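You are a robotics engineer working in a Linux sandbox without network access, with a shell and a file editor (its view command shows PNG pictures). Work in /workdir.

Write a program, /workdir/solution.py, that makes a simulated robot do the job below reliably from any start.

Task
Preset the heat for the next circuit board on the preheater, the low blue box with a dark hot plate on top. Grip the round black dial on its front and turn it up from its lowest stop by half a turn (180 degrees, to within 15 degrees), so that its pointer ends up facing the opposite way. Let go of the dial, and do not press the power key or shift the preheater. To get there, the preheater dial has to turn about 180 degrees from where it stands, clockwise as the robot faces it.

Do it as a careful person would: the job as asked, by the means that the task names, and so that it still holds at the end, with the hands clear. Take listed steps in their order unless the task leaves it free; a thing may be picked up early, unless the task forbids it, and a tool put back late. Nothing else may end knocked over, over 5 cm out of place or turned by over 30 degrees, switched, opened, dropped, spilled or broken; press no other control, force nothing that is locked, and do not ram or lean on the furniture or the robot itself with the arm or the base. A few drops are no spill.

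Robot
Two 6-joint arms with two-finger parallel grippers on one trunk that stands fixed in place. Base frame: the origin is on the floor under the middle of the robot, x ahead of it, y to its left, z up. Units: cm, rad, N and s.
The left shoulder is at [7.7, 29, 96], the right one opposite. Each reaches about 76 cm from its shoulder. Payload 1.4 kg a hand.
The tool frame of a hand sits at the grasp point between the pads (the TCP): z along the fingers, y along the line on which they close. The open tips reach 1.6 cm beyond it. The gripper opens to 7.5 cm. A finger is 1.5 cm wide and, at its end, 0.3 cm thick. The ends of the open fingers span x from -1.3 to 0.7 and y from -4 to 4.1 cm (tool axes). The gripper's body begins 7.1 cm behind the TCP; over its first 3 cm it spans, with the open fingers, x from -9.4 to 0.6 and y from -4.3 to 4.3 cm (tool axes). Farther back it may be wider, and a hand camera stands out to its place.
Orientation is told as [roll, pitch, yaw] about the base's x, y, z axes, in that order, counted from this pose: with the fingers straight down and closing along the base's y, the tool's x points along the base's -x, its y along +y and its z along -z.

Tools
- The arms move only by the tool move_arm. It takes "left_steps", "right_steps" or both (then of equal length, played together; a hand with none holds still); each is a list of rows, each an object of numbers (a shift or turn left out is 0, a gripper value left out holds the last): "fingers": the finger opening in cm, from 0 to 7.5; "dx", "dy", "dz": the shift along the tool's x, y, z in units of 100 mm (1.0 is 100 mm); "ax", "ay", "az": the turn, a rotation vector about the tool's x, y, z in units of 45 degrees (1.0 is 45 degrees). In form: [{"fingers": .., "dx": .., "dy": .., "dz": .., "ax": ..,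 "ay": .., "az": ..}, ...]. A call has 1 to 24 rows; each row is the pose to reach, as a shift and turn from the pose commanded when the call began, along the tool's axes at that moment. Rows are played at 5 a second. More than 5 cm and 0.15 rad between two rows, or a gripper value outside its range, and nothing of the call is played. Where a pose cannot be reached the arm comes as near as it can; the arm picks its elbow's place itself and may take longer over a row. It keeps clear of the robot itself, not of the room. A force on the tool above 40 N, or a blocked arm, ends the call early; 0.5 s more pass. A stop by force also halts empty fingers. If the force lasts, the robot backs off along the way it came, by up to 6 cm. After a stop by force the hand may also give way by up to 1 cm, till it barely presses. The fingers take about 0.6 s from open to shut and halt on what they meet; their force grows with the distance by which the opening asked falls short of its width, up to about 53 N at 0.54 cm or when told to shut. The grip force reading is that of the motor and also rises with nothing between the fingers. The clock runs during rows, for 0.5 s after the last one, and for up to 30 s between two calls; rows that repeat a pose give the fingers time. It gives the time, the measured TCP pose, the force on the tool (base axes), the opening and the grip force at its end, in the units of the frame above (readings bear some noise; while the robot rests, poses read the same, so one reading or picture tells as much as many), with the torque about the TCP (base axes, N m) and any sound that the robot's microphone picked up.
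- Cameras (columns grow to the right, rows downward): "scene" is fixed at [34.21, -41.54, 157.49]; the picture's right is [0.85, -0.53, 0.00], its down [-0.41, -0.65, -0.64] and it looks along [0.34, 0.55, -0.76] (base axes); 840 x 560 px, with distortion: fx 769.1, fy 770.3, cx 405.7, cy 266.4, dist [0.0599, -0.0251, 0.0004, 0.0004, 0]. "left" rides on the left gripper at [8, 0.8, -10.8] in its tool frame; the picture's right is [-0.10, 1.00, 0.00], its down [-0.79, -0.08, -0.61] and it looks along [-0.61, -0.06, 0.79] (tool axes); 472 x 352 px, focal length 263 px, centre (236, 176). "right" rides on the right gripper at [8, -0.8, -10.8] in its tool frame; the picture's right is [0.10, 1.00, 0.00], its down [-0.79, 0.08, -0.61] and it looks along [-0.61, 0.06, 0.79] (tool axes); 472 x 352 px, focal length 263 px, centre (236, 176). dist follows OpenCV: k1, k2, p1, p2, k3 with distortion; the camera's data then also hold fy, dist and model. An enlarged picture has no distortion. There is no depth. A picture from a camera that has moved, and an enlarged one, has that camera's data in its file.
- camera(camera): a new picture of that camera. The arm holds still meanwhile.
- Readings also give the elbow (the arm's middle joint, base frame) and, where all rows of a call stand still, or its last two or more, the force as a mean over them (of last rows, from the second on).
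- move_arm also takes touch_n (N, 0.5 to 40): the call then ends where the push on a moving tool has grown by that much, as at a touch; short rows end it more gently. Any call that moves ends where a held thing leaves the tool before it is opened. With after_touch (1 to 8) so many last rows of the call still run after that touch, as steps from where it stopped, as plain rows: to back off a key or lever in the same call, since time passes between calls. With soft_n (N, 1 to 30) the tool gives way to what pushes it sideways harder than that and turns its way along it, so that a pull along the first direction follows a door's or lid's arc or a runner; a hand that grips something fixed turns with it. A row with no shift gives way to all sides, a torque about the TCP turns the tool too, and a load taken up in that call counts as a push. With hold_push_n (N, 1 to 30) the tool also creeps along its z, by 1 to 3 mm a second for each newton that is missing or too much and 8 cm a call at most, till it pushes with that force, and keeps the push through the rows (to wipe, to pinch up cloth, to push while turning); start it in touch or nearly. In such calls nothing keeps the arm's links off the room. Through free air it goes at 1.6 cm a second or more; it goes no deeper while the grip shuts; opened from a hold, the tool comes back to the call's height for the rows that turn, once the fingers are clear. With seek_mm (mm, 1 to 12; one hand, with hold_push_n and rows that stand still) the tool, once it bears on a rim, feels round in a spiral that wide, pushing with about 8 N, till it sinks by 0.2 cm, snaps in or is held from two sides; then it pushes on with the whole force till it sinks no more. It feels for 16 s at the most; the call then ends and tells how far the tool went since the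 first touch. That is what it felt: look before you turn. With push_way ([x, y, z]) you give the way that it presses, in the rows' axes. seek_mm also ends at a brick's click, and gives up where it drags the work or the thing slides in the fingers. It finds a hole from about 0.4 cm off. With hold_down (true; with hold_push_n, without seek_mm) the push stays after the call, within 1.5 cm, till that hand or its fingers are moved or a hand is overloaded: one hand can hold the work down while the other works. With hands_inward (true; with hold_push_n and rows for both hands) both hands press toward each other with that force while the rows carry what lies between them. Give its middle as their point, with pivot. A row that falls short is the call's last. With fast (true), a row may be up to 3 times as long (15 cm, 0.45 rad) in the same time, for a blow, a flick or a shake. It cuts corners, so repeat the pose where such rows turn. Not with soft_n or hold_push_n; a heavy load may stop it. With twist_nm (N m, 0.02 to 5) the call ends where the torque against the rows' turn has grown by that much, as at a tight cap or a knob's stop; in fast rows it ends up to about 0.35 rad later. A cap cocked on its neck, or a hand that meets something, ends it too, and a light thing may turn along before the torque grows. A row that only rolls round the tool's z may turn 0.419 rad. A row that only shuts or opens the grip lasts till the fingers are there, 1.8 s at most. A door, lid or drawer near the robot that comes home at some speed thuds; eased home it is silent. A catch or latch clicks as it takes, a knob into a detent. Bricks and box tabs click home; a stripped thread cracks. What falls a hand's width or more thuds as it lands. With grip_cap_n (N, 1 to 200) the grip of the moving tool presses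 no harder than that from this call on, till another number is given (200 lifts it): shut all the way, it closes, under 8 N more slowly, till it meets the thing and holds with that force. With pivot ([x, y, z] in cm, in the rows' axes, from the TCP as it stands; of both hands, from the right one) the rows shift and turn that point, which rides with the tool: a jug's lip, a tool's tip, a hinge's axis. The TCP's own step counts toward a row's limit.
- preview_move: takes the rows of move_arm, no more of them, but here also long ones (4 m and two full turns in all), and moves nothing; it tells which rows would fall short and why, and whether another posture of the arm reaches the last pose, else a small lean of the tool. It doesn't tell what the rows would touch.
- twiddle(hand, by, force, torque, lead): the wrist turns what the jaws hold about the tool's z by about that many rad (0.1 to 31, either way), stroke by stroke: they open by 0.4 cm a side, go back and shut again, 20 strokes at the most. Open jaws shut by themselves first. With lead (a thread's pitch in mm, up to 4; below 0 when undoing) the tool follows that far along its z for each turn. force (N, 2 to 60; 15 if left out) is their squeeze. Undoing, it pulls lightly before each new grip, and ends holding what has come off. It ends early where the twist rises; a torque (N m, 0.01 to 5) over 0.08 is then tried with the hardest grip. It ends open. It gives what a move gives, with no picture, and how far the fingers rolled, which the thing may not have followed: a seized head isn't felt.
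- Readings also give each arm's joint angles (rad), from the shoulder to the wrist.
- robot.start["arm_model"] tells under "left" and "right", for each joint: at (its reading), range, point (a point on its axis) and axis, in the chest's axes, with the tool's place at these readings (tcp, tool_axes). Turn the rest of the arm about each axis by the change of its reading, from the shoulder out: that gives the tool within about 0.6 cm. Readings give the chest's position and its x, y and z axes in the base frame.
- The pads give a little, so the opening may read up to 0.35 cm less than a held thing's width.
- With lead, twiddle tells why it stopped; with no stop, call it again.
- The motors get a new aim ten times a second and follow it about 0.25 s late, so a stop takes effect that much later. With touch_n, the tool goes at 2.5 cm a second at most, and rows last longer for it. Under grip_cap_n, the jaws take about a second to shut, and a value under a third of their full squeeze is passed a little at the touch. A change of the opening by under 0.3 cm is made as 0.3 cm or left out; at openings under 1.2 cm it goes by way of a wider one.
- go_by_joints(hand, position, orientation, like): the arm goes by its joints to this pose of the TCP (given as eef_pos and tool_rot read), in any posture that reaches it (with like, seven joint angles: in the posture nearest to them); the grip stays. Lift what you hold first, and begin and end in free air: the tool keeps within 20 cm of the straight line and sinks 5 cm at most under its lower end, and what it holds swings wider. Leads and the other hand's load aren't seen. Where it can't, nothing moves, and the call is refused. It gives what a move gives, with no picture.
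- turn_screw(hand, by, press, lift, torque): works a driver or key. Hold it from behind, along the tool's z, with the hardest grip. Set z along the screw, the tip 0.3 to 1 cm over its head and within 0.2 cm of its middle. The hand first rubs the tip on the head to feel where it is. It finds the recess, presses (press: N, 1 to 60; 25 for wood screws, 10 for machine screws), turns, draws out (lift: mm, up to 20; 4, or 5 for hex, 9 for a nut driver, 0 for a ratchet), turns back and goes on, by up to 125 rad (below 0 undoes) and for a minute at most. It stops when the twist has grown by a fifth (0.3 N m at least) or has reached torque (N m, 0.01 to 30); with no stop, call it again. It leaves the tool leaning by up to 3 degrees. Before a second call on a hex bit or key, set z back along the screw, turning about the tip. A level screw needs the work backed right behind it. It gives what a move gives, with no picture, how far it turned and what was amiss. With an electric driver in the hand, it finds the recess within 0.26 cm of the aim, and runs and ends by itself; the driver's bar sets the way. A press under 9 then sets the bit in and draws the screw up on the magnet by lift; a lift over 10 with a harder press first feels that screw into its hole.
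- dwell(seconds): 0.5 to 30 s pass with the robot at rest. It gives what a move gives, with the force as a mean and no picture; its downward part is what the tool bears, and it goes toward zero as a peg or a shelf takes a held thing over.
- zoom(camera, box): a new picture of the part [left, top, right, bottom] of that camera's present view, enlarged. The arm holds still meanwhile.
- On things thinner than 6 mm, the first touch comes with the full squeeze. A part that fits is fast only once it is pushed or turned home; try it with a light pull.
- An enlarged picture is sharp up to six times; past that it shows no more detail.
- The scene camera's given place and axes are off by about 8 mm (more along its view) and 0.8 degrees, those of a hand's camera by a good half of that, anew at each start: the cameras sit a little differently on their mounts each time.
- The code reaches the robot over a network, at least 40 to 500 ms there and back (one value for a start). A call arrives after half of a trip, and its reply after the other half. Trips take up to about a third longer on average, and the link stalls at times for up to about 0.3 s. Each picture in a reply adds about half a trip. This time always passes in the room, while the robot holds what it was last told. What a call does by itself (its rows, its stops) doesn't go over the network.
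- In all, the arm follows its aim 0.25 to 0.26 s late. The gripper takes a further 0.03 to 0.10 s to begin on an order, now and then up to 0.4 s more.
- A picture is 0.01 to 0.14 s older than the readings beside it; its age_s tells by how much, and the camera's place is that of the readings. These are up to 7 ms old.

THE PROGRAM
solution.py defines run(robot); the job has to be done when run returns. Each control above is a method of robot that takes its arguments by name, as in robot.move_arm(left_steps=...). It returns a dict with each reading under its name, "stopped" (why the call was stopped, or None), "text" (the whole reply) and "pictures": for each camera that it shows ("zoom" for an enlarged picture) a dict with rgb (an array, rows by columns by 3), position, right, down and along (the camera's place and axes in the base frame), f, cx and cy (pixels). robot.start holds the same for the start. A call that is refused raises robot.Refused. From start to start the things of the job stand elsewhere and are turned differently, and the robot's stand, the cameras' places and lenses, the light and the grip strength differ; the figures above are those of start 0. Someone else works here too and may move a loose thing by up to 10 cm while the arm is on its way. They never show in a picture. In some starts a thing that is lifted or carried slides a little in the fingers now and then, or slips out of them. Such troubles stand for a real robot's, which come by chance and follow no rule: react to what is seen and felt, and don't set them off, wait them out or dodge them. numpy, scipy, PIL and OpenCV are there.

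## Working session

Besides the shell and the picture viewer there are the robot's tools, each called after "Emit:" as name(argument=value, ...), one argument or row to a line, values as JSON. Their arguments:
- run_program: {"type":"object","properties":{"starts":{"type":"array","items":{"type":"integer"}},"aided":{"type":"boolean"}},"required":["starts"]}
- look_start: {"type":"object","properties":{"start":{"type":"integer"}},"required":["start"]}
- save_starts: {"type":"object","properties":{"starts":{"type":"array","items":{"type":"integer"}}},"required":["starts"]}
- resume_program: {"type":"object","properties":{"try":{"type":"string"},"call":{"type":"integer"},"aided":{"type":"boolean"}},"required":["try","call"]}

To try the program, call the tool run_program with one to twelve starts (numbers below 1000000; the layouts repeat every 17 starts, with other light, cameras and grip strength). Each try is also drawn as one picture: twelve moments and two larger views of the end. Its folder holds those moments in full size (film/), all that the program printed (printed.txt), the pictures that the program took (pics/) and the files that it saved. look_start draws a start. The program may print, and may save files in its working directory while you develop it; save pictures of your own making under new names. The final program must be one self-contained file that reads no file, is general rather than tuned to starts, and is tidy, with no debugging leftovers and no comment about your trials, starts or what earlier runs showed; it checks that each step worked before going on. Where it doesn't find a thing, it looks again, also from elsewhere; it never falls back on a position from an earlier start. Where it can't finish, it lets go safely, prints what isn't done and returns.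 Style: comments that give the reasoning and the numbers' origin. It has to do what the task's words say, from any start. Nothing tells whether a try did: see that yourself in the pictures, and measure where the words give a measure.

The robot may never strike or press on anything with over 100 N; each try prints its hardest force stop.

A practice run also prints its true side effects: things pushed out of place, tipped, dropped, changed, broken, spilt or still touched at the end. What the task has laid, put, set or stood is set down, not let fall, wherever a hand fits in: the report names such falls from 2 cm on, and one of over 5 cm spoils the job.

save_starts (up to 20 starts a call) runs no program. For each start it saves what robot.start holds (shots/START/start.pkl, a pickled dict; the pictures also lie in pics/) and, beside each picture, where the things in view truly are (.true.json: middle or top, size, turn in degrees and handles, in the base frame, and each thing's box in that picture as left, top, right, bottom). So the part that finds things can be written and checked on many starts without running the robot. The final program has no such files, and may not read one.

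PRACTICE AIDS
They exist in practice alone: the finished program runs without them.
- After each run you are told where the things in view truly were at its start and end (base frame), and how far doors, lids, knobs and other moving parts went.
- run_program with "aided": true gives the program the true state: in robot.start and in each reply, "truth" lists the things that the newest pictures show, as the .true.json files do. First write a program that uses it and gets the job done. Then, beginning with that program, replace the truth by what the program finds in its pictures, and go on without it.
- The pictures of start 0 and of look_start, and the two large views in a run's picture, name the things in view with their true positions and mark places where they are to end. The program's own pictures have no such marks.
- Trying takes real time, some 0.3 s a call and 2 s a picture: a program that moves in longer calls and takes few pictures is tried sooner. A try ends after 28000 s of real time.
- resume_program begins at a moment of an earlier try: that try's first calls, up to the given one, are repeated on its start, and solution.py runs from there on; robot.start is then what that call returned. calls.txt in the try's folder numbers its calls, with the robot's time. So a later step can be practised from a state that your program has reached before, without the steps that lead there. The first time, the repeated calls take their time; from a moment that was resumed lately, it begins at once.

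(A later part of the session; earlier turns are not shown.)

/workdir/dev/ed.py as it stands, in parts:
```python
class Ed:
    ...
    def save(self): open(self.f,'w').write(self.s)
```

Emit:
run_program(
  starts=[1100,1101,1102,1103,1104,1105,1106,1109,1110,1111],
)

```text
start 1100: the program ran to its end; ended at 180 s after 89 calls; force stops 0; side effects: none; picture: runs/019_start1100/film.png
truly, at the start (base frame, cm): preheater dial middle [45.4, 17.3, 87.4], turned to 0.0 degrees (shut 0.0, open 240.0); board preheater middle [53.9, 12.0, 87.5], turned -149.0 degrees; pliers middle [48.2, -35.1, 85.8], turned -90.0 degrees; preheater power key middle [42.1, 14.3, 87.6], slid to -0.0 (shut 0.0, open 0.2); iron cord middle [72.6, -35.4, 85.6]; preheater cord middle [72.7, 15.3, 87.7]; flux brush middle [74.8, -45.2, 85.4], turned 2.0 degrees; lacquer brush middle [74.8, -47.2, 85.4], turned 2.0 degrees; soldering iron middle [85.1, -26.5, 89.1], turned -90.0 degrees; preheater plug middle [84.0, 24.7, 90.1], turned -90.0 degrees; glass dish middle [82.0, -15.5, 85.7], turned -90.0 degrees
truly, at the end (base frame, cm): preheater dial middle [45.4, 17.3, 87.4], turned to 180.9 degrees (shut 0.0, open 240.0); board preheater middle [53.9, 12.0, 87.5], turned -149.0 degrees; preheater power key middle [42.1, 14.3, 87.6], slid to -0.0 (shut 0.0, open 0.2); pliers middle [48.2, -35.1, 85.8], turned -90.0 degrees; preheater cord middle [72.7, 15.3, 87.7]; preheater plug middle [84.0, 24.7, 90.1], turned -90.0 degrees
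truly, parts that move: preheater dial turns from 0 (shut) to 240 (open) degrees: 0 at the start, 0 to 180.9 on the way, 180.9 at the end; preheater power key slides from 0 (shut) to 2 (open) mm: -0 at the start, -0 to -0 on the way, -0 at the end
inject mode 2 [3.14 9.49 0.   0.   0.   0.11]
station (10, 11) [ 4.555e+01  1.676e+01  8.711e+01 -1.000e-02 -1.000e-02 -2.590e+00]
Letting go, as the preheater is not where it was.
station (10, 11) [ 4.558e+01  1.674e+01  8.703e+01 -1.000e-02 -1.000e-02 -2.600e+00]
station (8, 6) [ 4.544e+01  1.676e+01  8.707e+01 -2.000e-02 -1.000e-02 -2.610e+00]
station (5, 2.5) [ 4.540e+01  1.673e+01  8.699e+01 -1.000e-02 -1.000e-02 -2.610e+00]
Done: the dial is turned up by 180 degrees and the hands are clear.

start 1101: the program ran to its end; ended at 121 s after 70 calls; force stops 0; side effects: none; picture: runs/019_start1101/film.png
truly, at the start (base frame, cm): preheater dial middle [55.2, 2.9, 87.4], turned to 0.0 degrees (shut 0.0, open 240.0); board preheater middle [64.8, 5.8, 87.5], turned -101.0 degrees; pliers middle [48.2, -30.1, 85.8], turned -90.0 degrees; preheater power key middle [55.3, -1.5, 87.6], slid to -0.0 (shut 0.0, open 0.2)
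truly, at the end (base frame, cm): preheater dial middle [55.2, 2.9, 87.4], turned to 178.1 degrees (shut 0.0, open 240.0); board preheater middle [64.8, 5.8, 87.5], turned -101.0 degrees; preheater power key middle [55.3, -1.6, 87.6], slid to -0.0 (shut 0.0, open 0.2); pliers middle [48.2, -30.1, 85.8], turned -90.0 degrees; preheater cord middle [77.5, 20.4, 87.4]; preheater plug middle [84.0, 29.7, 90.1], turned -90.0 degrees; glass dish middle [82.0, -10.5, 85.7], turned -90.0 degrees; solder mask lid middle [90.2, -10.5, 87.7], turned -90.0 degrees; solder mask pot middle [90.2, -10.5, 86.3], turned -90.0 degrees; soldering iron middle [85.1, -21.5, 89.1], turned -90.0 degrees
truly, parts that move: preheater dial turns from 0 (shut) to 240 (open) degrees: 0 at the start, 0 to 178.1 on the way, 178.1 at the end; preheater power key slides from 0 (shut) to 2 (open) mm: -0 at the start, -0 to -0 on the way, -0 at the end; curing start key slides from 0 (shut) to 2 (open) mm: -0 at the start, -0 to -0 on the way, -0 at the end
inject mode 0 [6.78 7.35 0.   0.   0.   0.12]
station (10, 11) [ 5.589e+01  1.470e+00  8.940e+01  8.000e-02 -9.000e-02 -1.770e+00]
station (8, 6) [ 5.557e+01  1.140e+00  8.994e+01  5.000e-02 -1.000e-01 -1.750e+00]
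station (5, 2.5) [ 5.572e+01  1.360e+00  8.986e+01  5.000e-02 -9.000e-02 -1.750e+00]
Done: the dial is turned up by 178 degrees and the hands are clear.

start 1102: the program ran to its end; ended at 125 s after 77 calls; force stops 0; side effects: none; picture: runs/019_start1102/film.png
truly, at the start (base frame, cm): preheater dial middle [51.7, 14.7, 87.4], turned to 0.0 degrees (shut 0.0, open 240.0); board preheater middle [60.6, 10.3, 87.5], turned -144.0 degrees; pliers middle [48.2, -35.1, 85.8], turned -90.0 degrees; preheater power key middle [48.6, 11.4, 87.6], slid to -0.0 (shut 0.0, open 0.2); iron cord middle [72.6, -35.4, 85.6]; flux brush middle [74.8, -45.2, 85.4], turned 2.0 degrees; lacquer brush middle [74.8, -47.2, 85.4], turned 2.0 degrees; preheater cord middle [76.4, 14.9, 87.4]; soldering iron middle [85.1, -26.5, 89.1], turned -90.0 degrees
truly, at the end (base frame, cm): preheater dial middle [51.7, 14.7, 87.4], turned to 180.8 degrees (shut 0.0, open 240.0); board preheater middle [60.6, 10.3, 87.5], turned -144.0 degrees; preheater power key middle [48.6, 11.4, 87.6], slid to -0.0 (shut 0.0, open 0.2); pliers middle [48.2, -35.1, 85.8], turned -90.0 degrees; preheater cord middle [76.4, 14.9, 87.4]; preheater plug middle [84.0, 24.7, 90.1], turned -90.0 degrees
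truly, parts that move: preheater dial turns from 0 (shut) to 240 (open) degrees: 0 at the start, 0 to 180.8 on the way, 180.8 at the end; preheater power key slides from 0 (shut) to 2 (open) mm: -0 at the start, -0 to -0 on the way, -0 at the end
inject mode 1 [-10.     0.01   0.     0.     0.     0.07]
Letting go, as the preheater is not where it was.
station (10, 11) [ 5.189e+01  1.404e+01  8.807e+01  2.000e-02 -3.000e-02 -2.510e+00]
station (8, 6) [ 5.180e+01  1.405e+01  8.808e+01  1.000e-02 -3.000e-02 -2.520e+00]
station (5, 2.5) [ 5.180e+01  1.394e+01  8.813e+01  1.000e-02 -3.000e-02 -2.510e+00]
Done: the dial is turned up by 181 degrees and the hands are clear.

start 1103: the program ran to its end; ended at 167 s after 100 calls; force stops 0; side effects: none; picture: runs/019_start1103/film.png
truly, at the start (base frame, cm): preheater dial middle [60.2, -0.7, 87.4], turned to 0.0 degrees (shut 0.0, open 240.0); board preheater middle [65.9, 7.5, 87.5], turned -62.0 degrees; pliers middle [43.2, -35.1, 85.8], turned -90.0 degrees; iron cord middle [67.6, -35.4, 85.6]; lacquer brush middle [69.8, -47.2, 85.4], turned 2.0 degrees; preheater power key middle [63.1, -4.2, 87.6], slid to -0.0 (shut 0.0, open 0.2); preheater cord middle [73.4, 19.7, 87.5]; soldering iron middle [80.1, -26.5, 89.1], turned -90.0 degrees; preheater plug middle [79.0, 24.7, 90.1], turned -90.0 degrees; glass dish middle [77.0, -15.5, 85.7], turned -90.0 degrees; iron stand middle [81.7, -26.5, 87.6], turned -90.0 degrees; control board middle [66.5, -63.1, 86.9], turned -96.0 degrees
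truly, at the end (base frame, cm): preheater dial middle [60.2, -0.7, 87.4], turned to 181.5 degrees (shut 0.0, open 240.0); board preheater middle [65.9, 7.5, 87.5], turned -62.0 degrees; preheater power key middle [63.1, -4.2, 87.6], slid to -0.0 (shut 0.0, open 0.2); glass dish middle [77.0, -15.5, 85.7], turned -90.0 degrees; iron cord middle [67.6, -35.4, 85.6]; soldering iron middle [80.1, -26.5, 89.1], turned -90.0 degrees; preheater cord middle [73.4, 19.7, 87.5]; solder mask lid middle [85.2, -15.5, 87.7], turned -90.0 degrees; solder mask pot middle [85.2, -15.5, 86.3], turned -90.0 degrees; iron stand middle [81.7, -26.5, 87.6], turned -90.0 degrees; curing start key middle [90.0, -17.0, 86.6], slid to -0.0 (shut 0.0, open 0.2); preheater plug middle [79.0, 24.7, 90.1], turned -90.0 degrees
truly, parts that move: preheater dial turns from 0 (shut) to 240 (open) degrees: 0 at the start, 0 to 181.5 on the way, 181.5 at the end; preheater power key slides from 0 (shut) to 2 (open) mm: -0 at the start, -0 to -0 on the way, -0 at the end; curing start key slides from 0 (shut) to 2 (open) mm: -0 at the start, -0 to -0 on the way, -0 at the end; curing box lid turns from 0 (shut) to 105 (open) degrees: -0 at the start, -0 to -0 on the way, -0 at the end
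inject mode 3 [-9.95  1.    0.    0.    0.   -0.19]
station (10, 11) [ 6.153e+01  4.800e-01  8.850e+01  3.000e-02 -3.000e-02 -1.120e+00]
station (8, 6) [ 6.135e+01  5.900e-01  8.870e+01  3.000e-02 -2.000e-02 -1.130e+00]
station (5, 2.5) [ 6.132e+01  5.300e-01  8.873e+01  3.000e-02 -2.000e-02 -1.130e+00]
Letting go, as a fault was injected while gripping.
station (10, 11) [ 6.145e+01  4.800e-01  8.854e+01  3.000e-02 -3.000e-02 -1.120e+00]
station (8, 6) [ 6.123e+01  5.800e-01  8.872e+01  4.000e-02 -2.000e-02 -1.130e+00]
station (5, 2.5) [ 6.123e+01  4.900e-01  8.876e+01  3.000e-02 -2.000e-02 -1.130e+00]
Done: the dial is turned up by 182 degrees and the hands are clear.

start 1104: the program ran to its end; ended at 188 s after 100 calls; force stops 0; side effects: none; picture: runs/019_start1104/film.png
truly, at the start (base frame, cm): preheater dial middle [52.5, 2.3, 87.4], turned to 0.0 degrees (shut 0.0, open 240.0); board preheater middle [62.0, 5.2, 87.5], turned -100.0 degrees; preheater power key middle [52.6, -2.2, 87.6], slid to -0.0 (shut 0.0, open 0.2); pliers middle [48.2, -30.1, 85.8], turned -90.0 degrees
truly, at the end (base frame, cm): preheater dial middle [52.5, 2.3, 87.4], turned to 179.6 degrees (shut 0.0, open 240.0); board preheater middle [62.0, 5.2, 87.5], turned -100.0 degrees; preheater power key middle [52.6, -2.2, 87.6], slid to -0.0 (shut 0.0, open 0.2); pliers middle [48.2, -30.1, 85.8], turned -90.0 degrees; preheater cord middle [76.1, 20.2, 87.5]; glass dish middle [82.0, -10.5, 85.7], turned -90.0 degrees
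truly, parts that move: preheater dial turns from 0 (shut) to 240 (open) degrees: 0 at the start, 0 to 179.7 on the way, 179.6 at the end; preheater power key slides from 0 (shut) to 2 (open) mm: -0 at the start, -0 to -0 on the way, -0 at the end
inject mode 3 [ 6.56 -7.55  0.    0.    0.    0.11]
station (10, 11) [ 5.265e+01  1.240e+00  8.774e+01 -2.000e-02 -2.000e-02 -1.760e+00]
station (8, 6) [ 5.263e+01  1.170e+00  8.770e+01 -2.000e-02 -2.000e-02 -1.760e+00]
station (5, 2.5) [ 5.277e+01  1.400e+00  8.772e+01 -2.000e-02 -1.000e-02 -1.750e+00]
Letting go, as a fault was injected while gripping.
station (10, 11) [ 5.267e+01  1.220e+00  8.790e+01 -2.000e-02 -1.000e-02 -1.750e+00]
station (8, 6) [ 5.263e+01  1.150e+00  8.790e+01 -2.000e-02 -1.000e-02 -1.750e+00]
station (5, 2.5) [ 5.281e+01  1.430e+00  8.792e+01 -2.000e-02 -1.000e-02 -1.750e+00]
Done: the dial is turned up by 179 degrees and the hands are clear.

start 1105: the program ran to its end; ended at 176 s after 83 calls; force stops 0; side effects: none; picture: runs/019_start1105/film.png
truly, at the start (base frame, cm): preheater dial middle [58.9, 3.3, 87.4], turned to 0.0 degrees (shut 0.0, open 240.0); board preheater middle [66.0, 10.3, 87.5], turned -73.0 degrees; pliers middle [48.2, -35.1, 85.8], turned -90.0 degrees; preheater power key middle [61.0, -0.6, 87.6], slid to -0.0 (shut 0.0, open 0.2)
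truly, at the end (base frame, cm): preheater dial middle [58.9, 3.3, 87.4], turned to 181.1 degrees (shut 0.0, open 240.0); board preheater middle [66.0, 10.3, 87.5], turned -73.0 degrees; preheater power key middle [61.0, -0.6, 87.6], slid to -0.0 (shut 0.0, open 0.2); preheater cord middle [77.0, 20.0, 87.7]; glass dish middle [82.0, -15.5, 85.7], turned -90.0 degrees; preheater plug middle [84.0, 24.7, 90.1], turned -90.0 degrees; solder mask lid middle [90.2, -15.5, 87.7], turned -90.0 degrees; solder mask pot middle [90.2, -15.5, 86.3], turned -90.0 degrees
truly, parts that move: preheater dial turns from 0 (shut) to 240 (open) degrees: 0 at the start, 0 to 181.1 on the way, 181.1 at the end; preheater power key slides from 0 (shut) to 2 (open) mm: -0 at the start, -0 to -0 on the way, -0 at the end; curing box lid turns from 0 (shut) to 105 (open) degrees: -0 at the start, -0 to -0 on the way, -0 at the end
inject mode 2 [-4.34 -9.01  0.    0.    0.   -0.14]
station (10, 11) [ 5.992e+01  3.680e+00  8.795e+01  6.000e-02  6.000e-02 -1.310e+00]
Letting go, as the preheater is not where it was.
station (10, 11) [ 6.001e+01  3.570e+00  8.801e+01  6.000e-02  7.000e-02 -1.310e+00]
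station (8, 6) [ 5.985e+01  3.650e+00  8.810e+01  5.000e-02  7.000e-02 -1.310e+00]
station (5, 2.5) [ 5.985e+01  3.450e+00  8.813e+01  5.000e-02  7.000e-02 -1.330e+00]
Done: the dial is turned up by 181 degrees and the hands are clear.

start 1106: the program ran to its end; ended at 147 s after 81 calls; force stops 0; side effects: none; picture: runs/019_start1106/film.png
truly, at the start (base frame, cm): preheater dial middle [57.0, 0.3, 87.4], turned to 0.0 degrees (shut 0.0, open 240.0); board preheater middle [65.9, 4.7, 87.5], turned -91.0 degrees; pliers middle [48.2, -35.1, 85.8], turned -90.0 degrees; preheater power key middle [57.8, -4.1, 87.6], slid to -0.0 (shut 0.0, open 0.2)
truly, at the end (base frame, cm): preheater dial middle [57.0, 0.3, 87.4], turned to 179.9 degrees (shut 0.0, open 240.0); board preheater middle [65.9, 4.7, 87.5], turned -91.0 degrees; preheater power key middle [57.8, -4.1, 87.6], slid to -0.0 (shut 0.0, open 0.2); pliers middle [48.2, -35.1, 85.8], turned -90.0 degrees; preheater cord middle [77.6, 17.9, 87.5]; glass dish middle [82.0, -15.5, 85.7], turned -90.0 degrees
truly, parts that move: preheater dial turns from 0 (shut) to 240 (open) degrees: 0 at the start, 0 to 179.9 on the way, 179.9 at the end; preheater power key slides from 0 (shut) to 2 (open) mm: -0 at the start, -0 to -0 on the way, -0 at the end
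inject mode 2 [-9.97 -0.81  0.    0.    0.    0.18]
station (10, 11) [ 5.836e+01  1.700e+00  8.645e+01 -3.000e-02  6.000e-02 -1.580e+00]
Letting go, as the preheater is not where it was.
station (10, 11) [ 5.830e+01  1.590e+00  8.627e+01 -3.000e-02  6.000e-02 -1.580e+00]
station (8, 6) [ 5.832e+01  1.770e+00  8.641e+01 -4.000e-02  7.000e-02 -1.570e+00]
station (5, 2.5) [ 5.825e+01  1.660e+00  8.641e+01 -4.000e-02  7.000e-02 -1.570e+00]
Done: the dial is turned up by 180 degrees and the hands are clear.

start 1109: the program ran to its end; ended at 174 s after 100 calls; force stops 0; side effects: none; picture: runs/019_start1109/film.png
truly, at the start (base frame, cm): preheater dial middle [48.8, 10.2, 87.4], turned to 0.0 degrees (shut 0.0, open 240.0); board preheater middle [57.5, 5.3, 87.5], turned -147.0 degrees; pliers middle [48.2, -35.1, 85.8], turned -90.0 degrees; iron cord middle [72.6, -35.4, 85.6]; preheater cord middle [74.8, 12.8, 88.0]; soldering iron middle [85.1, -26.5, 89.1], turned -90.0 degrees; preheater plug middle [84.0, 24.7, 90.1], turned -90.0 degrees; glass dish middle [82.0, -15.5, 85.7], turned -90.0 degrees
truly, at the end (base frame, cm): preheater dial middle [48.8, 10.2, 87.4], turned to 182.3 degrees (shut 0.0, open 240.0); board preheater middle [57.5, 5.3, 87.5], turned -147.0 degrees; preheater power key middle [45.7, 7.1, 87.6], slid to -0.0 (shut 0.0, open 0.2); pliers middle [48.2, -35.1, 85.8], turned -90.0 degrees; preheater cord middle [74.8, 12.8, 88.0]; preheater plug middle [84.0, 24.7, 90.1], turned -90.0 degrees
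truly, parts that move: preheater dial turns from 0 (shut) to 240 (open) degrees: 0 at the start, 0 to 182.3 on the way, 182.3 at the end; preheater power key slides from 0 (shut) to 2 (open) mm: -0 at the start, -0 to -0 on the way, -0 at the end
inject mode 3 [-0.28 10.    0.    0.    0.   -0.09]
station (10, 11) [ 4.842e+01  8.390e+00  8.801e+01  9.000e-02 -2.000e-02 -2.590e+00]
station (8, 6) [ 4.843e+01  8.370e+00  8.814e+01  9.000e-02 -2.000e-02 -2.590e+00]
station (5, 2.5) [ 4.843e+01  8.210e+00  8.819e+01  9.000e-02 -1.000e-02 -2.580e+00]
Letting go, as a fault was injected while gripping.
station (10, 11) [ 4.846e+01  8.340e+00  8.806e+01  9.000e-02 -2.000e-02 -2.600e+00]
station (8, 6) [ 4.841e+01  8.280e+00  8.821e+01  9.000e-02 -2.000e-02 -2.590e+00]
station (5, 2.5) [ 4.845e+01  8.160e+00  8.821e+01  8.000e-02 -1.000e-02 -2.580e+00]
Done: the dial is turned up by 182 degrees and the hands are clear.

start 1110: the program ran to its end; ended at 148 s after 84 calls; force stops 0; side effects: none; picture: runs/019_start1110/film.png
truly, at the start (base frame, cm): preheater dial middle [48.0, 24.7, 87.4], turned to 0.0 degrees (shut 0.0, open 240.0); board preheater middle [55.3, 17.9, 87.5], turned -160.0 degrees; pliers middle [48.2, -30.1, 85.8], turned -90.0 degrees; iron cord middle [72.6, -30.4, 85.6]; control board middle [71.5, -58.1, 86.9], turned -96.0 degrees; soldering iron middle [85.1, -21.5, 89.1], turned -90.0 degrees
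truly, at the end (base frame, cm): preheater dial middle [47.9, 24.7, 87.4], turned to 180.1 degrees (shut 0.0, open 240.0); board preheater middle [55.3, 17.9, 87.5], turned -160.0 degrees; preheater power key middle [44.1, 22.3, 87.6], slid to -0.0 (shut 0.0, open 0.2); pliers middle [48.2, -30.1, 85.8], turned -90.0 degrees; preheater cord middle [73.0, 19.6, 87.7]; preheater plug middle [84.0, 29.7, 90.1], turned -90.0 degrees
truly, parts that move: preheater dial turns from 0 (shut) to 240 (open) degrees: 0 at the start, 0 to 180.1 on the way, 180.1 at the end; preheater power key slides from 0 (shut) to 2 (open) mm: -0 at the start, -0 to -0 on the way, -0 at the end
inject mode 2 [-9.91  1.35  0.    0.    0.    0.01]
station (10, 11) [ 4.867e+01  2.467e+01  8.750e+01  4.000e-02 -0.000e+00 -2.780e+00]
Letting go, as the preheater is not where it was.
station (10, 11) [ 4.870e+01  2.468e+01  8.774e+01  4.000e-02 -0.000e+00 -2.790e+00]
station (8, 6) [ 4.857e+01  2.449e+01  8.778e+01  4.000e-02 -1.000e-02 -2.800e+00]
station (5, 2.5) [ 4.852e+01  2.436e+01  8.788e+01  4.000e-02  0.000e+00 -2.790e+00]
Done: the dial is turned up by 180 degrees and the hands are clear.

start 1111: the program ran to its end; ended at 192 s after 101 calls; force stops 0; side effects: none; picture: runs/019_start1111/film.png
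truly, at the start (base frame, cm): preheater dial middle [53.8, 1.4, 87.4], turned to 0.0 degrees (shut 0.0, open 240.0); board preheater middle [63.6, 3.3, 87.5], turned -107.0 degrees; preheater power key middle [53.4, -3.0, 87.6], slid to -0.0 (shut 0.0, open 0.2); pliers middle [53.2, -30.1, 85.8], turned -90.0 degrees
truly, at the end (base frame, cm): preheater dial middle [53.8, 1.4, 87.4], turned to 179.4 degrees (shut 0.0, open 240.0); board preheater middle [63.6, 3.3, 87.5], turned -107.0 degrees; preheater power key middle [53.4, -3.1, 87.6], slid to -0.0 (shut 0.0, open 0.2); pliers middle [53.2, -30.1, 85.8], turned -90.0 degrees; preheater cord middle [79.8, 18.6, 87.7]
truly, parts that move: preheater dial turns from 0 (shut) to 240 (open) degrees: 0 at the start, 0 to 179.4 on the way, 179.4 at the end; preheater power key slides from 0 (shut) to 2 (open) mm: -0 at the start, -0 to -0 on the way, -0 at the end
inject mode 3 [ 6.98 -7.16  0.    0.    0.   -0.06]
station (10, 11) [ 5.511e+01  2.100e-01  8.738e+01  1.000e-02  2.000e-02 -1.890e+00]
station (8, 6) [ 5.525e+01  4.600e-01  8.740e+01  1.000e-02  2.000e-02 -1.890e+00]
station (5, 2.5) [ 5.528e+01  5.200e-01  8.739e+01  1.000e-02  3.000e-02 -1.880e+00]
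Letting go, as a fault was injected while gripping.
station (10, 11) [ 5.513e+01  1.500e-01  8.746e+01  2.000e-02  2.000e-02 -1.890e+00]
station (8, 6) [ 5.529e+01  4.200e-01  8.748e+01  1.000e-02  2.000e-02 -1.890e+00]
station (5, 2.5) [ 5.526e+01  4.800e-01  8.748e+01  1.000e-02  2.000e-02 -1.890e+00]
Done: the dial is turned up by 179 degrees and the hands are clear.
```

```bash
cd /workdir && cp dev/final.py solution.py && python -c "import solution" && rm -rf __pycache__ && grep -nE "open\(|pickle|truth|start[0-9]|import " solution.py; md5sum solution.py dev/final.py; tail -24 solution.py
```

```text
11:import cv2
12:import numpy as np
13:from scipy.spatial.transform import Rotation
09d76bde3e30c3b8a757a3e1caef289b  solution.py
09d76bde3e30c3b8a757a3e1caef289b  dev/final.py
            arm.swing(self.trail.pop())
        self.arm = None


def run(robot):
    job = Job(robot)
    for _ in range(6):  # each attempt looks afresh and goes on from where the pointer stands
        done = False
        try:
            job.attempt()
            done = True
        except (Trouble, robot.Refused) as error:
            print(f"Letting go, as {error}.")
            if job.arm is not None:
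                job.failed.append((job.arm, job.rolls.mean()))
        try:
            job.withdraw()
        except (Trouble, robot.Refused) as error:
            print(f"Not done: the dial is turned by {job.turned:.0f} degrees; the hand may not be clear, as {error}.")
            return
        if done:
            print(f"Done: the dial is turned up by {job.turned:.0f} degrees and the hands are clear.")
            return
    print(f"Not done: the dial was last seen turned by {job.turned:.0f} of {HALF_TURN} degrees.")
```

Emit:
run_program(
  starts=[2006,2007,2008,2009,2010,2011,2012,2013,2014],
)

```text
start 2006: the program ran to its end; ended at 115 s after 69 calls; force stops 0; side effects: none; picture: runs/020_start2006/film.png
truly, at the start (base frame, cm): preheater dial middle [58.9, 3.3, 87.4], turned to 0.0 degrees (shut 0.0, open 240.0); board preheater middle [66.0, 10.3, 87.5], turned -73.0 degrees; pliers middle [48.2, -35.1, 85.8], turned -90.0 degrees; preheater power key middle [61.0, -0.6, 87.6], slid to -0.0 (shut 0.0, open 0.2)
truly, at the end (base frame, cm): preheater dial middle [58.9, 3.3, 87.4], turned to 177.3 degrees (shut 0.0, open 240.0); board preheater middle [66.0, 10.3, 87.5], turned -73.0 degrees; preheater power key middle [61.0, -0.6, 87.6], slid to -0.0 (shut 0.0, open 0.2); preheater cord middle [77.0, 20.0, 87.7]; glass dish middle [82.0, -15.5, 85.7], turned -90.0 degrees; preheater plug middle [84.0, 24.7, 90.1], turned -90.0 degrees; soldering iron middle [85.1, -26.5, 89.1], turned -90.0 degrees; iron cord middle [72.5, -35.4, 85.6]
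truly, parts that move: preheater dial turns from 0 (shut) to 240 (open) degrees: 0 at the start, 0 to 177.3 on the way, 177.3 at the end; preheater power key slides from 0 (shut) to 2 (open) mm: -0 at the start, -0 to -0 on the way, -0 at the end; curing box lid turns from 0 (shut) to 105 (open) degrees: -0 at the start, -0 to -0 on the way, -0 at the end
Done: the dial is turned up by 177 degrees and the hands are clear.

start 2007: the program ran to its end; ended at 118 s after 70 calls; force stops 0; side effects: none; picture: runs/020_start2007/film.png
truly, at the start (base frame, cm): preheater dial middle [57.0, 0.3, 87.4], turned to 0.0 degrees (shut 0.0, open 240.0); board preheater middle [65.9, 4.7, 87.5], turned -91.0 degrees; preheater power key middle [57.8, -4.1, 87.6], slid to -0.0 (shut 0.0, open 0.2); pliers middle [48.2, -35.1, 85.8], turned -90.0 degrees
truly, at the end (base frame, cm): preheater dial middle [57.0, 0.3, 87.4], turned to 178.0 degrees (shut 0.0, open 240.0); board preheater middle [65.9, 4.7, 87.5], turned -91.0 degrees; preheater power key middle [57.8, -4.1, 87.6], slid to -0.0 (shut 0.0, open 0.2); pliers middle [48.2, -35.1, 85.8], turned -90.0 degrees; preheater cord middle [77.6, 17.9, 87.5]; glass dish middle [82.0, -15.5, 85.7], turned -90.0 degrees
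truly, parts that move: preheater dial turns from 0 (shut) to 240 (open) degrees: 0 at the start, 0 to 178 on the way, 178 at the end; preheater power key slides from 0 (shut) to 2 (open) mm: -0 at the start, -0 to -0 on the way, -0 at the end; curing start key slides from 0 (shut) to 2 (open) mm: -0 at the start, -0 to -0 on the way, -0 at the end
Done: the dial is turned up by 178 degrees and the hands are clear.

start 2008: the program ran to its end; ended at 234 s after 168 calls; force stops 0; side effects: none; picture: runs/020_start2008/film.png
truly, at the start (base frame, cm): preheater dial middle [72.9, -4.9, 87.4], turned to 0.0 degrees (shut 0.0, open 240.0); board preheater middle [82.8, -6.4, 87.5], turned -126.0 degrees; preheater power key middle [71.0, -9.0, 87.6], slid to -0.0 (shut 0.0, open 0.2)
truly, at the end (base frame, cm): preheater dial middle [72.9, -4.8, 87.4], turned to 179.7 degrees (shut 0.0, open 240.0); board preheater middle [82.8, -6.4, 87.5], turned -126.0 degrees; preheater power key middle [71.0, -8.9, 87.6], slid to -0.0 (shut 0.0, open 0.2); preheater cord middle [102.5, 4.1, 87.9]
truly, parts that move: preheater dial turns from 0 (shut) to 240 (open) degrees: 0 at the start, 0 to 179.7 on the way, 179.7 at the end; preheater power key slides from 0 (shut) to 2 (open) mm: -0 at the start, -0 to -0 on the way, -0 at the end
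Done: the dial is turned up by 179 degrees and the hands are clear.

start 2009: the program ran to its end; ended at 175 s after 95 calls; force stops 0; side effects: none; picture: runs/020_start2009/film.png
truly, at the start (base frame, cm): preheater dial middle [64.8, 3.2, 87.4], turned to 0.0 degrees (shut 0.0, open 240.0); board preheater middle [65.8, 13.1, 87.5], turned -33.0 degrees; pliers middle [43.2, -30.1, 85.8], turned -90.0 degrees
truly, at the end (base frame, cm): preheater dial middle [64.8, 3.2, 87.4], turned to 181.0 degrees (shut 0.0, open 240.0); board preheater middle [65.8, 13.1, 87.5], turned -33.0 degrees; preheater power key middle [69.0, 1.5, 87.6], slid to -0.0 (shut 0.0, open 0.2); glass dish middle [77.0, -10.5, 85.7], turned -90.0 degrees; soldering iron middle [80.1, -21.5, 89.1], turned -90.0 degrees; solder mask lid middle [85.2, -10.5, 87.7], turned -90.0 degrees; solder mask pot middle [85.2, -10.5, 86.3], turned -90.0 degrees; iron cord middle [67.6, -30.4, 85.6]; iron stand middle [81.7, -21.5, 87.6], turned -90.0 degrees; pliers middle [43.2, -30.1, 85.8], turned -90.0 degrees; curing start key middle [90.0, -12.0, 86.6], slid to -0.0 (shut 0.0, open 0.2); curing box lid middle [95.4, -7.0, 90.3], turned to -0.0 degrees (shut 0.0, open 105.0); ultraviolet curing box middle [95.5, -7.0, 87.4], turned -90.0 degrees; preheater cord middle [67.8, 31.9, 88.5]; flux brush middle [69.8, -40.2, 85.4], turned 2.0 degrees; preheater plug middle [79.0, 29.7, 90.1], turned -90.0 degrees
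truly, parts that move: preheater dial turns from 0 (shut) to 240 (open) degrees: 0 at the start, 0 to 181.2 on the way, 181 at the end; preheater power key slides from 0 (shut) to 2 (open) mm: -0 at the start, -0 to -0 on the way, -0 at the end; curing start key slides from 0 (shut) to 2 (open) mm: -0 at the start, -0 to -0 on the way, -0 at the end; curing box lid turns from 0 (shut) to 105 (open) degrees: -0 at the start, -0 to -0 on the way, -0 at the end
Done: the dial is turned up by 181 degrees and the hands are clear.

start 2010: the program ran to its end; ended at 170 s after 85 calls; force stops 0; side effects: none; picture: runs/020_start2010/film.png
truly, at the start (base frame, cm): preheater dial middle [48.8, 10.2, 87.4], turned to 0.0 degrees (shut 0.0, open 240.0); board preheater middle [57.5, 5.3, 87.5], turned -147.0 degrees; pliers middle [48.2, -35.1, 85.8], turned -90.0 degrees; preheater power key middle [45.7, 7.1, 87.6], slid to -0.0 (shut 0.0, open 0.2); iron cord middle [72.6, -35.4, 85.6]; preheater cord middle [74.8, 12.8, 88.0]; soldering iron middle [85.1, -26.5, 89.1], turned -90.0 degrees; preheater plug middle [84.0, 24.7, 90.1], turned -90.0 degrees; glass dish middle [82.0, -15.5, 85.7], turned -90.0 degrees
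truly, at the end (base frame, cm): preheater dial middle [48.8, 10.2, 87.4], turned to 180.9 degrees (shut 0.0, open 240.0); board preheater middle [57.5, 5.3, 87.5], turned -147.0 degrees; preheater power key middle [45.7, 7.1, 87.6], slid to -0.0 (shut 0.0, open 0.2); pliers middle [48.2, -35.1, 85.8], turned -90.0 degrees; preheater cord middle [74.8, 12.8, 88.0]; preheater plug middle [84.0, 24.7, 90.1], turned -90.0 degrees
truly, parts that move: preheater dial turns from 0 (shut) to 240 (open) degrees: 0 at the start, 0 to 180.9 on the way, 180.9 at the end; preheater power key slides from 0 (shut) to 2 (open) mm: -0 at the start, -0 to -0 on the way, -0 at the end
Letting go, as the preheater is not where it was.
Letting go, as the preheater is not where it was.
Done: the dial is turned up by 181 degrees and the hands are clear.

start 2011: the program ran to its end; ended at 123 s after 73 calls; force stops 0; side effects: none; picture: runs/020_start2011/film.png
truly, at the start (base frame, cm): preheater dial middle [48.0, 24.7, 87.4], turned to 0.0 degrees (shut 0.0, open 240.0); board preheater middle [55.3, 17.9, 87.5], turned -160.0 degrees; pliers middle [48.2, -30.1, 85.8], turned -90.0 degrees; preheater power key middle [44.1, 22.3, 87.6], slid to -0.0 (shut 0.0, open 0.2); iron cord middle [72.6, -30.4, 85.6]; flux brush middle [74.8, -40.2, 85.4], turned 2.0 degrees; lacquer brush middle [74.8, -42.2, 85.4], turned 2.0 degrees; control board middle [71.5, -58.1, 86.9], turned -96.0 degrees; soldering iron middle [85.1, -21.5, 89.1], turned -90.0 degrees
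truly, at the end (base frame, cm): preheater dial middle [48.0, 24.7, 87.4], turned to 179.2 degrees (shut 0.0, open 240.0); board preheater middle [55.3, 17.9, 87.5], turned -160.0 degrees; preheater power key middle [44.1, 22.3, 87.6], slid to -0.0 (shut 0.0, open 0.2); pliers middle [48.2, -30.1, 85.8], turned -90.0 degrees; preheater cord middle [73.0, 19.6, 87.7]; preheater plug middle [84.0, 29.7, 90.1], turned -90.0 degrees
truly, parts that move: preheater dial turns from 0 (shut) to 240 (open) degrees: 0 at the start, 0 to 179.2 on the way, 179.2 at the end; preheater power key slides from 0 (shut) to 2 (open) mm: -0 at the start, -0 to -0 on the way, -0 at the end
Done: the dial is turned up by 179 degrees and the hands are clear.

start 2012: the program ran to its end; ended at 134 s after 70 calls; force stops 0; side effects: none; picture: runs/020_start2012/film.png
truly, at the start (base frame, cm): preheater dial middle [53.8, 1.4, 87.4], turned to 0.0 degrees (shut 0.0, open 240.0); board preheater middle [63.6, 3.3, 87.5], turned -107.0 degrees; preheater power key middle [53.4, -3.0, 87.6], slid to -0.0 (shut 0.0, open 0.2); pliers middle [53.2, -30.1, 85.8], turned -90.0 degrees
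truly, at the end (base frame, cm): preheater dial middle [53.8, 1.4, 87.4], turned to 178.1 degrees (shut 0.0, open 240.0); board preheater middle [63.6, 3.3, 87.5], turned -107.0 degrees; preheater power key middle [53.4, -3.1, 87.6], slid to -0.0 (shut 0.0, open 0.2); pliers middle [53.2, -30.1, 85.8], turned -90.0 degrees; preheater cord middle [79.8, 18.6, 87.7]
truly, parts that move: preheater dial turns from 0 (shut) to 240 (open) degrees: 0 at the start, 0 to 178.1 on the way, 178.1 at the end; preheater power key slides from 0 (shut) to 2 (open) mm: -0 at the start, -0 to -0 on the way, -0 at the end
Done: the dial is turned up by 179 degrees and the hands are clear.

start 2013: the program ran to its end; ended at 120 s after 70 calls; force stops 0; side effects: none; picture: runs/020_start2013/film.png
truly, at the start (base frame, cm): preheater dial middle [50.9, -5.8, 87.4], turned to 0.0 degrees (shut 0.0, open 240.0); board preheater middle [60.3, -2.5, 87.5], turned -98.0 degrees; preheater power key middle [51.2, -10.3, 87.6], slid to -0.0 (shut 0.0, open 0.2); pliers middle [48.2, -35.1, 85.8], turned -90.0 degrees
truly, at the end (base frame, cm): preheater dial middle [50.9, -5.8, 87.4], turned to 177.7 degrees (shut 0.0, open 240.0); board preheater middle [60.3, -2.5, 87.5], turned -98.0 degrees; preheater power key middle [51.2, -10.3, 87.6], slid to -0.0 (shut 0.0, open 0.2); pliers middle [48.2, -35.1, 85.8], turned -90.0 degrees; preheater cord middle [75.1, 14.2, 87.6]
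truly, parts that move: preheater dial turns from 0 (shut) to 240 (open) degrees: 0 at the start, 0 to 177.7 on the way, 177.7 at the end; preheater power key slides from 0 (shut) to 2 (open) mm: -0 at the start, -0 to -0 on the way, -0 at the end
Done: the dial is turned up by 178 degrees and the hands are clear.

start 2014: the program ran to its end; ended at 116 s after 70 calls; force stops 0; side effects: none; picture: runs/020_start2014/film.png
truly, at the start (base frame, cm): preheater dial middle [55.7, 19.8, 87.4], turned to 0.0 degrees (shut 0.0, open 240.0); board preheater middle [63.1, 13.0, 87.5], turned -160.0 degrees; pliers middle [53.2, -35.1, 85.8], turned -90.0 degrees; preheater power key middle [51.9, 17.5, 87.6], slid to -0.0 (shut 0.0, open 0.2); iron cord middle [77.6, -35.4, 85.6]; flux brush middle [79.8, -45.2, 85.4], turned 2.0 degrees; lacquer brush middle [79.8, -47.2, 85.4], turned 2.0 degrees
truly, at the end (base frame, cm): preheater dial middle [55.7, 19.8, 87.4], turned to 180.2 degrees (shut 0.0, open 240.0); board preheater middle [63.1, 13.0, 87.5], turned -160.0 degrees; preheater power key middle [51.9, 17.5, 87.6], slid to -0.0 (shut 0.0, open 0.2); pliers middle [53.2, -35.1, 85.8], turned -90.0 degrees; preheater cord middle [79.4, 14.5, 87.6]; preheater plug middle [89.0, 24.7, 90.1], turned -90.0 degrees
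truly, parts that move: preheater dial turns from 0 (shut) to 240 (open) degrees: 0 at the start, 0 to 180.2 on the way, 180.2 at the end; preheater power key slides from 0 (shut) to 2 (open) mm: -0 at the start, -0 to -0 on the way, -0 at the end
Done: the dial is turned up by 181 degrees and the hands are clear.
```

```bash
cd /workdir/runs/020_start2010 && ls pics | grep png | head -40; sed -n 1,45p calls.txt | cut -c1-170
```

```text
000_left.png
000_right.png
000_scene.png
001_scene.png
008_left.png
011_left.png
012_left.png
013_scene.png
019_left.png
022_left.png
023_left.png
024_scene.png
030_left.png
033_left.png
035_left.png
037_left.png
041_left.png
044_left.png
046_left.png
048_zoom.png
050_left.png
053_left.png
059_left.png
060_zoom.png
063_left.png
065_left.png
067_left.png
074_left.png
075_zoom.png
078_left.png
080_left.png
082_left.png
089_left.png
090_zoom.png
092_left.png
094_left.png
097_left.png
103_left.png
104_zoom.png
1 0.2 s camera
2 6.2 s move_arm
3 7.6 s move_arm
4 13.2 s move_arm
5 14.6 s move_arm
6 15.8 s camera
7 21.0 s move_arm
8 21.3 s camera
9 22.0 s camera
10 22.6 s camera
11 28.6 s move_arm
12 33.8 s move_arm
13 35.2 s move_arm
14 36.6 s camera
15 42.0 s move_arm
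16 42.3 s camera
17 43.0 s camera
18 43.6 s camera
19 49.6 s move_arm
20 55.2 s move_arm
21 56.6 s move_arm
22 57.9 s camera
23 62.9 s move_arm
24 63.2 s camera
25 65.4 s move_arm
26 65.7 s camera
27 67.7 s move_arm
28 68.0 s camera
29 69.9 s move_arm
30 71.5 s move_arm
31 71.8 s camera
32 74.9 s move_arm
33 75.2 s camera
34 79.7 s move_arm
35 80.0 s camera
36 80.5 s zoom
37 82.5 s move_arm
38 82.8 s camera
39 85.0 s move_arm
40 85.3 s camera
41 87.6 s move_arm
42 92.6 s move_arm
43 94.0 s move_arm
44 96.0 s move_arm
45 96.3 s camera
```

View /workdir/runs/020_start2010/film.png

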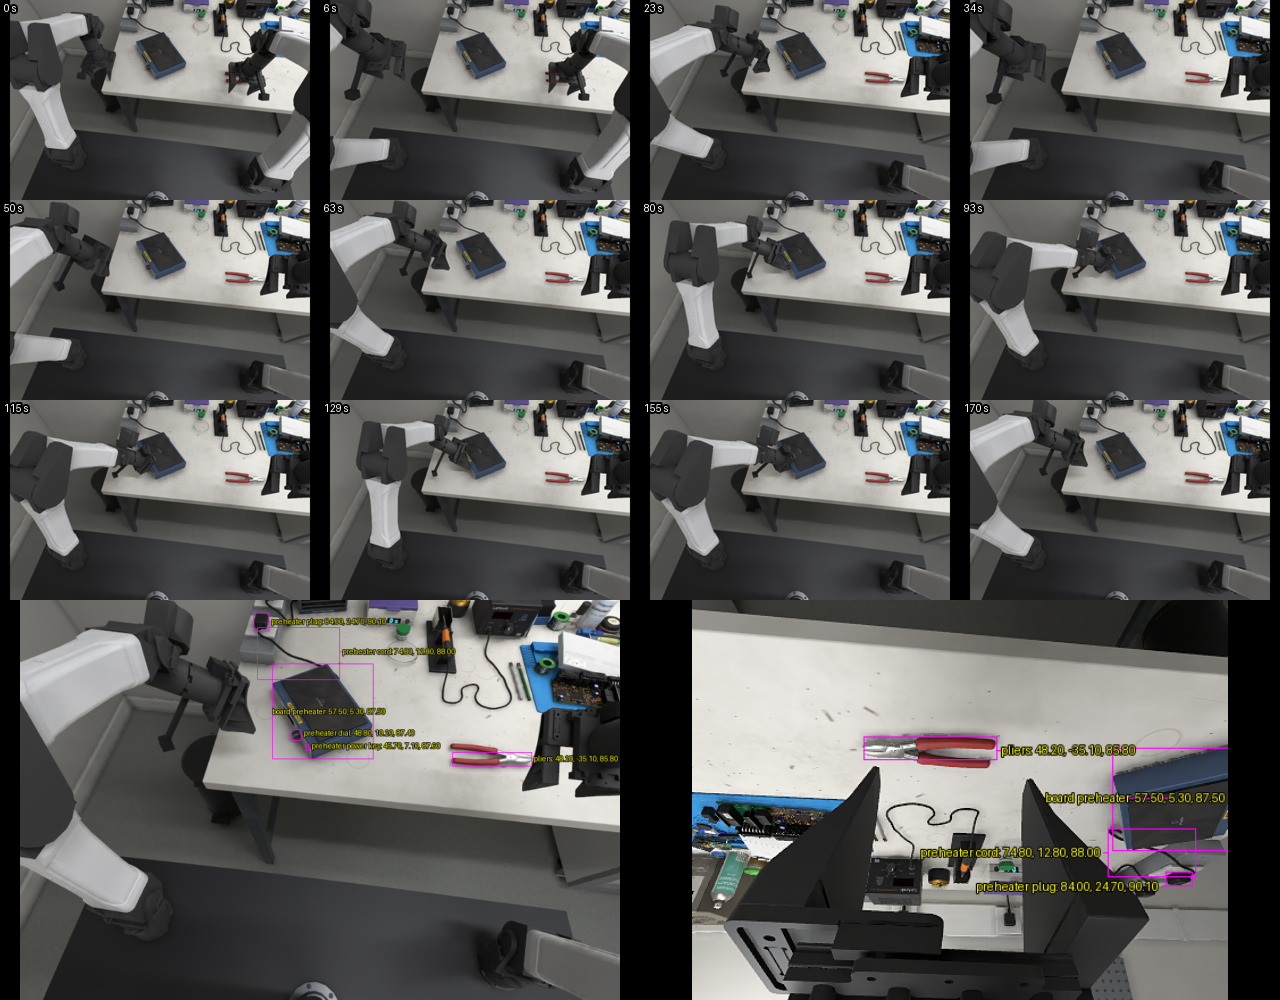

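```bash
cd /workdir/runs/020_start2010/pics && python - <<'EOF'
from PIL import Image
fs = ["008_left.png","011_left.png","019_left.png","022_left.png","030_left.png","033_left.png"]
W,H = 472,352
im = Image.new("RGB",(W*3,H*2))
for i,f in enumerate(fs): im.paste(Image.open(f),((i%3)*W,(i//3)*H))
im.save("/tmp/m2010.png")
EOF
cat 011_left.json | head -c 900; echo; cat /workdir/dev/util.py | head -60
```

```text
{"position": [35.41, 30.49, 98.94], "right": [0.8652, 0.4957, 0.075], "down": [-0.0311, -0.0963, 0.9949], "along": [0.5004, -0.8631, -0.0679], "f": 263.4, "cx": 236.0, "cy": 176.0, "age_s": 0.053}
import json,pickle,numpy as np,cv2
from scipy.spatial.transform import Rotation as Rot
def loadpic(path):
    c=json.load(open(path+'.json'))
    c={k:(np.array(v) if isinstance(v,list) else v) for k,v in c.items()}
    c['rgb']=cv2.imread(path+'.png')[...,::-1].copy()
    return c
def Rc(p): return np.array([p['right'],p['down'],p['along']]).T
def proj(p,P):
    d=(np.asarray(P,float)-p['position'])@Rc(p)
    x=d[...,0]/d[...,2];y=d[...,1]/d[...,2]
    if 'dist' in p:
        k1,k2,p1,p2,k3=p['dist'];r2=x*x+y*y;k=1+k1*r2+k2*r2*r2+k3*r2**3
        x,y=x*k+2*p1*x*y+p2*(r2+2*x*x),y*k+p1*(r2+2*y*y)+2*p2*x*y
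    return np.stack([p['cx']+p['f']*x,p['cy']+p.get('fy',p['f'])*y],-1)
def ray(p,uv):
    uv=np.asarray(uv,float)
    return np.stack([(uv[...,0]-p['cx'])/p['f'],(uv[...,1]-p['cy'])/p['f'],np.ones(uv.shape[:-1])],-1)@Rc(p).T
def onplane(p,uv,P0,n):
    r=ray(p,uv);t=((np.array(P0)-p['position'])@n)/(r@n)
    return p['position']+r*t[...,None]
def start(s): return pickle.load(open(f'/workdir/shots/{s}/start.pkl','rb'))
def truth(s):
    T={}
    for c in ['scene','left','right']:
        for t in json.load(open(f'/workdir/shots/{s}/pics/000_{c}.true.json'))['things']: T[t['name']]=t
    return T
```

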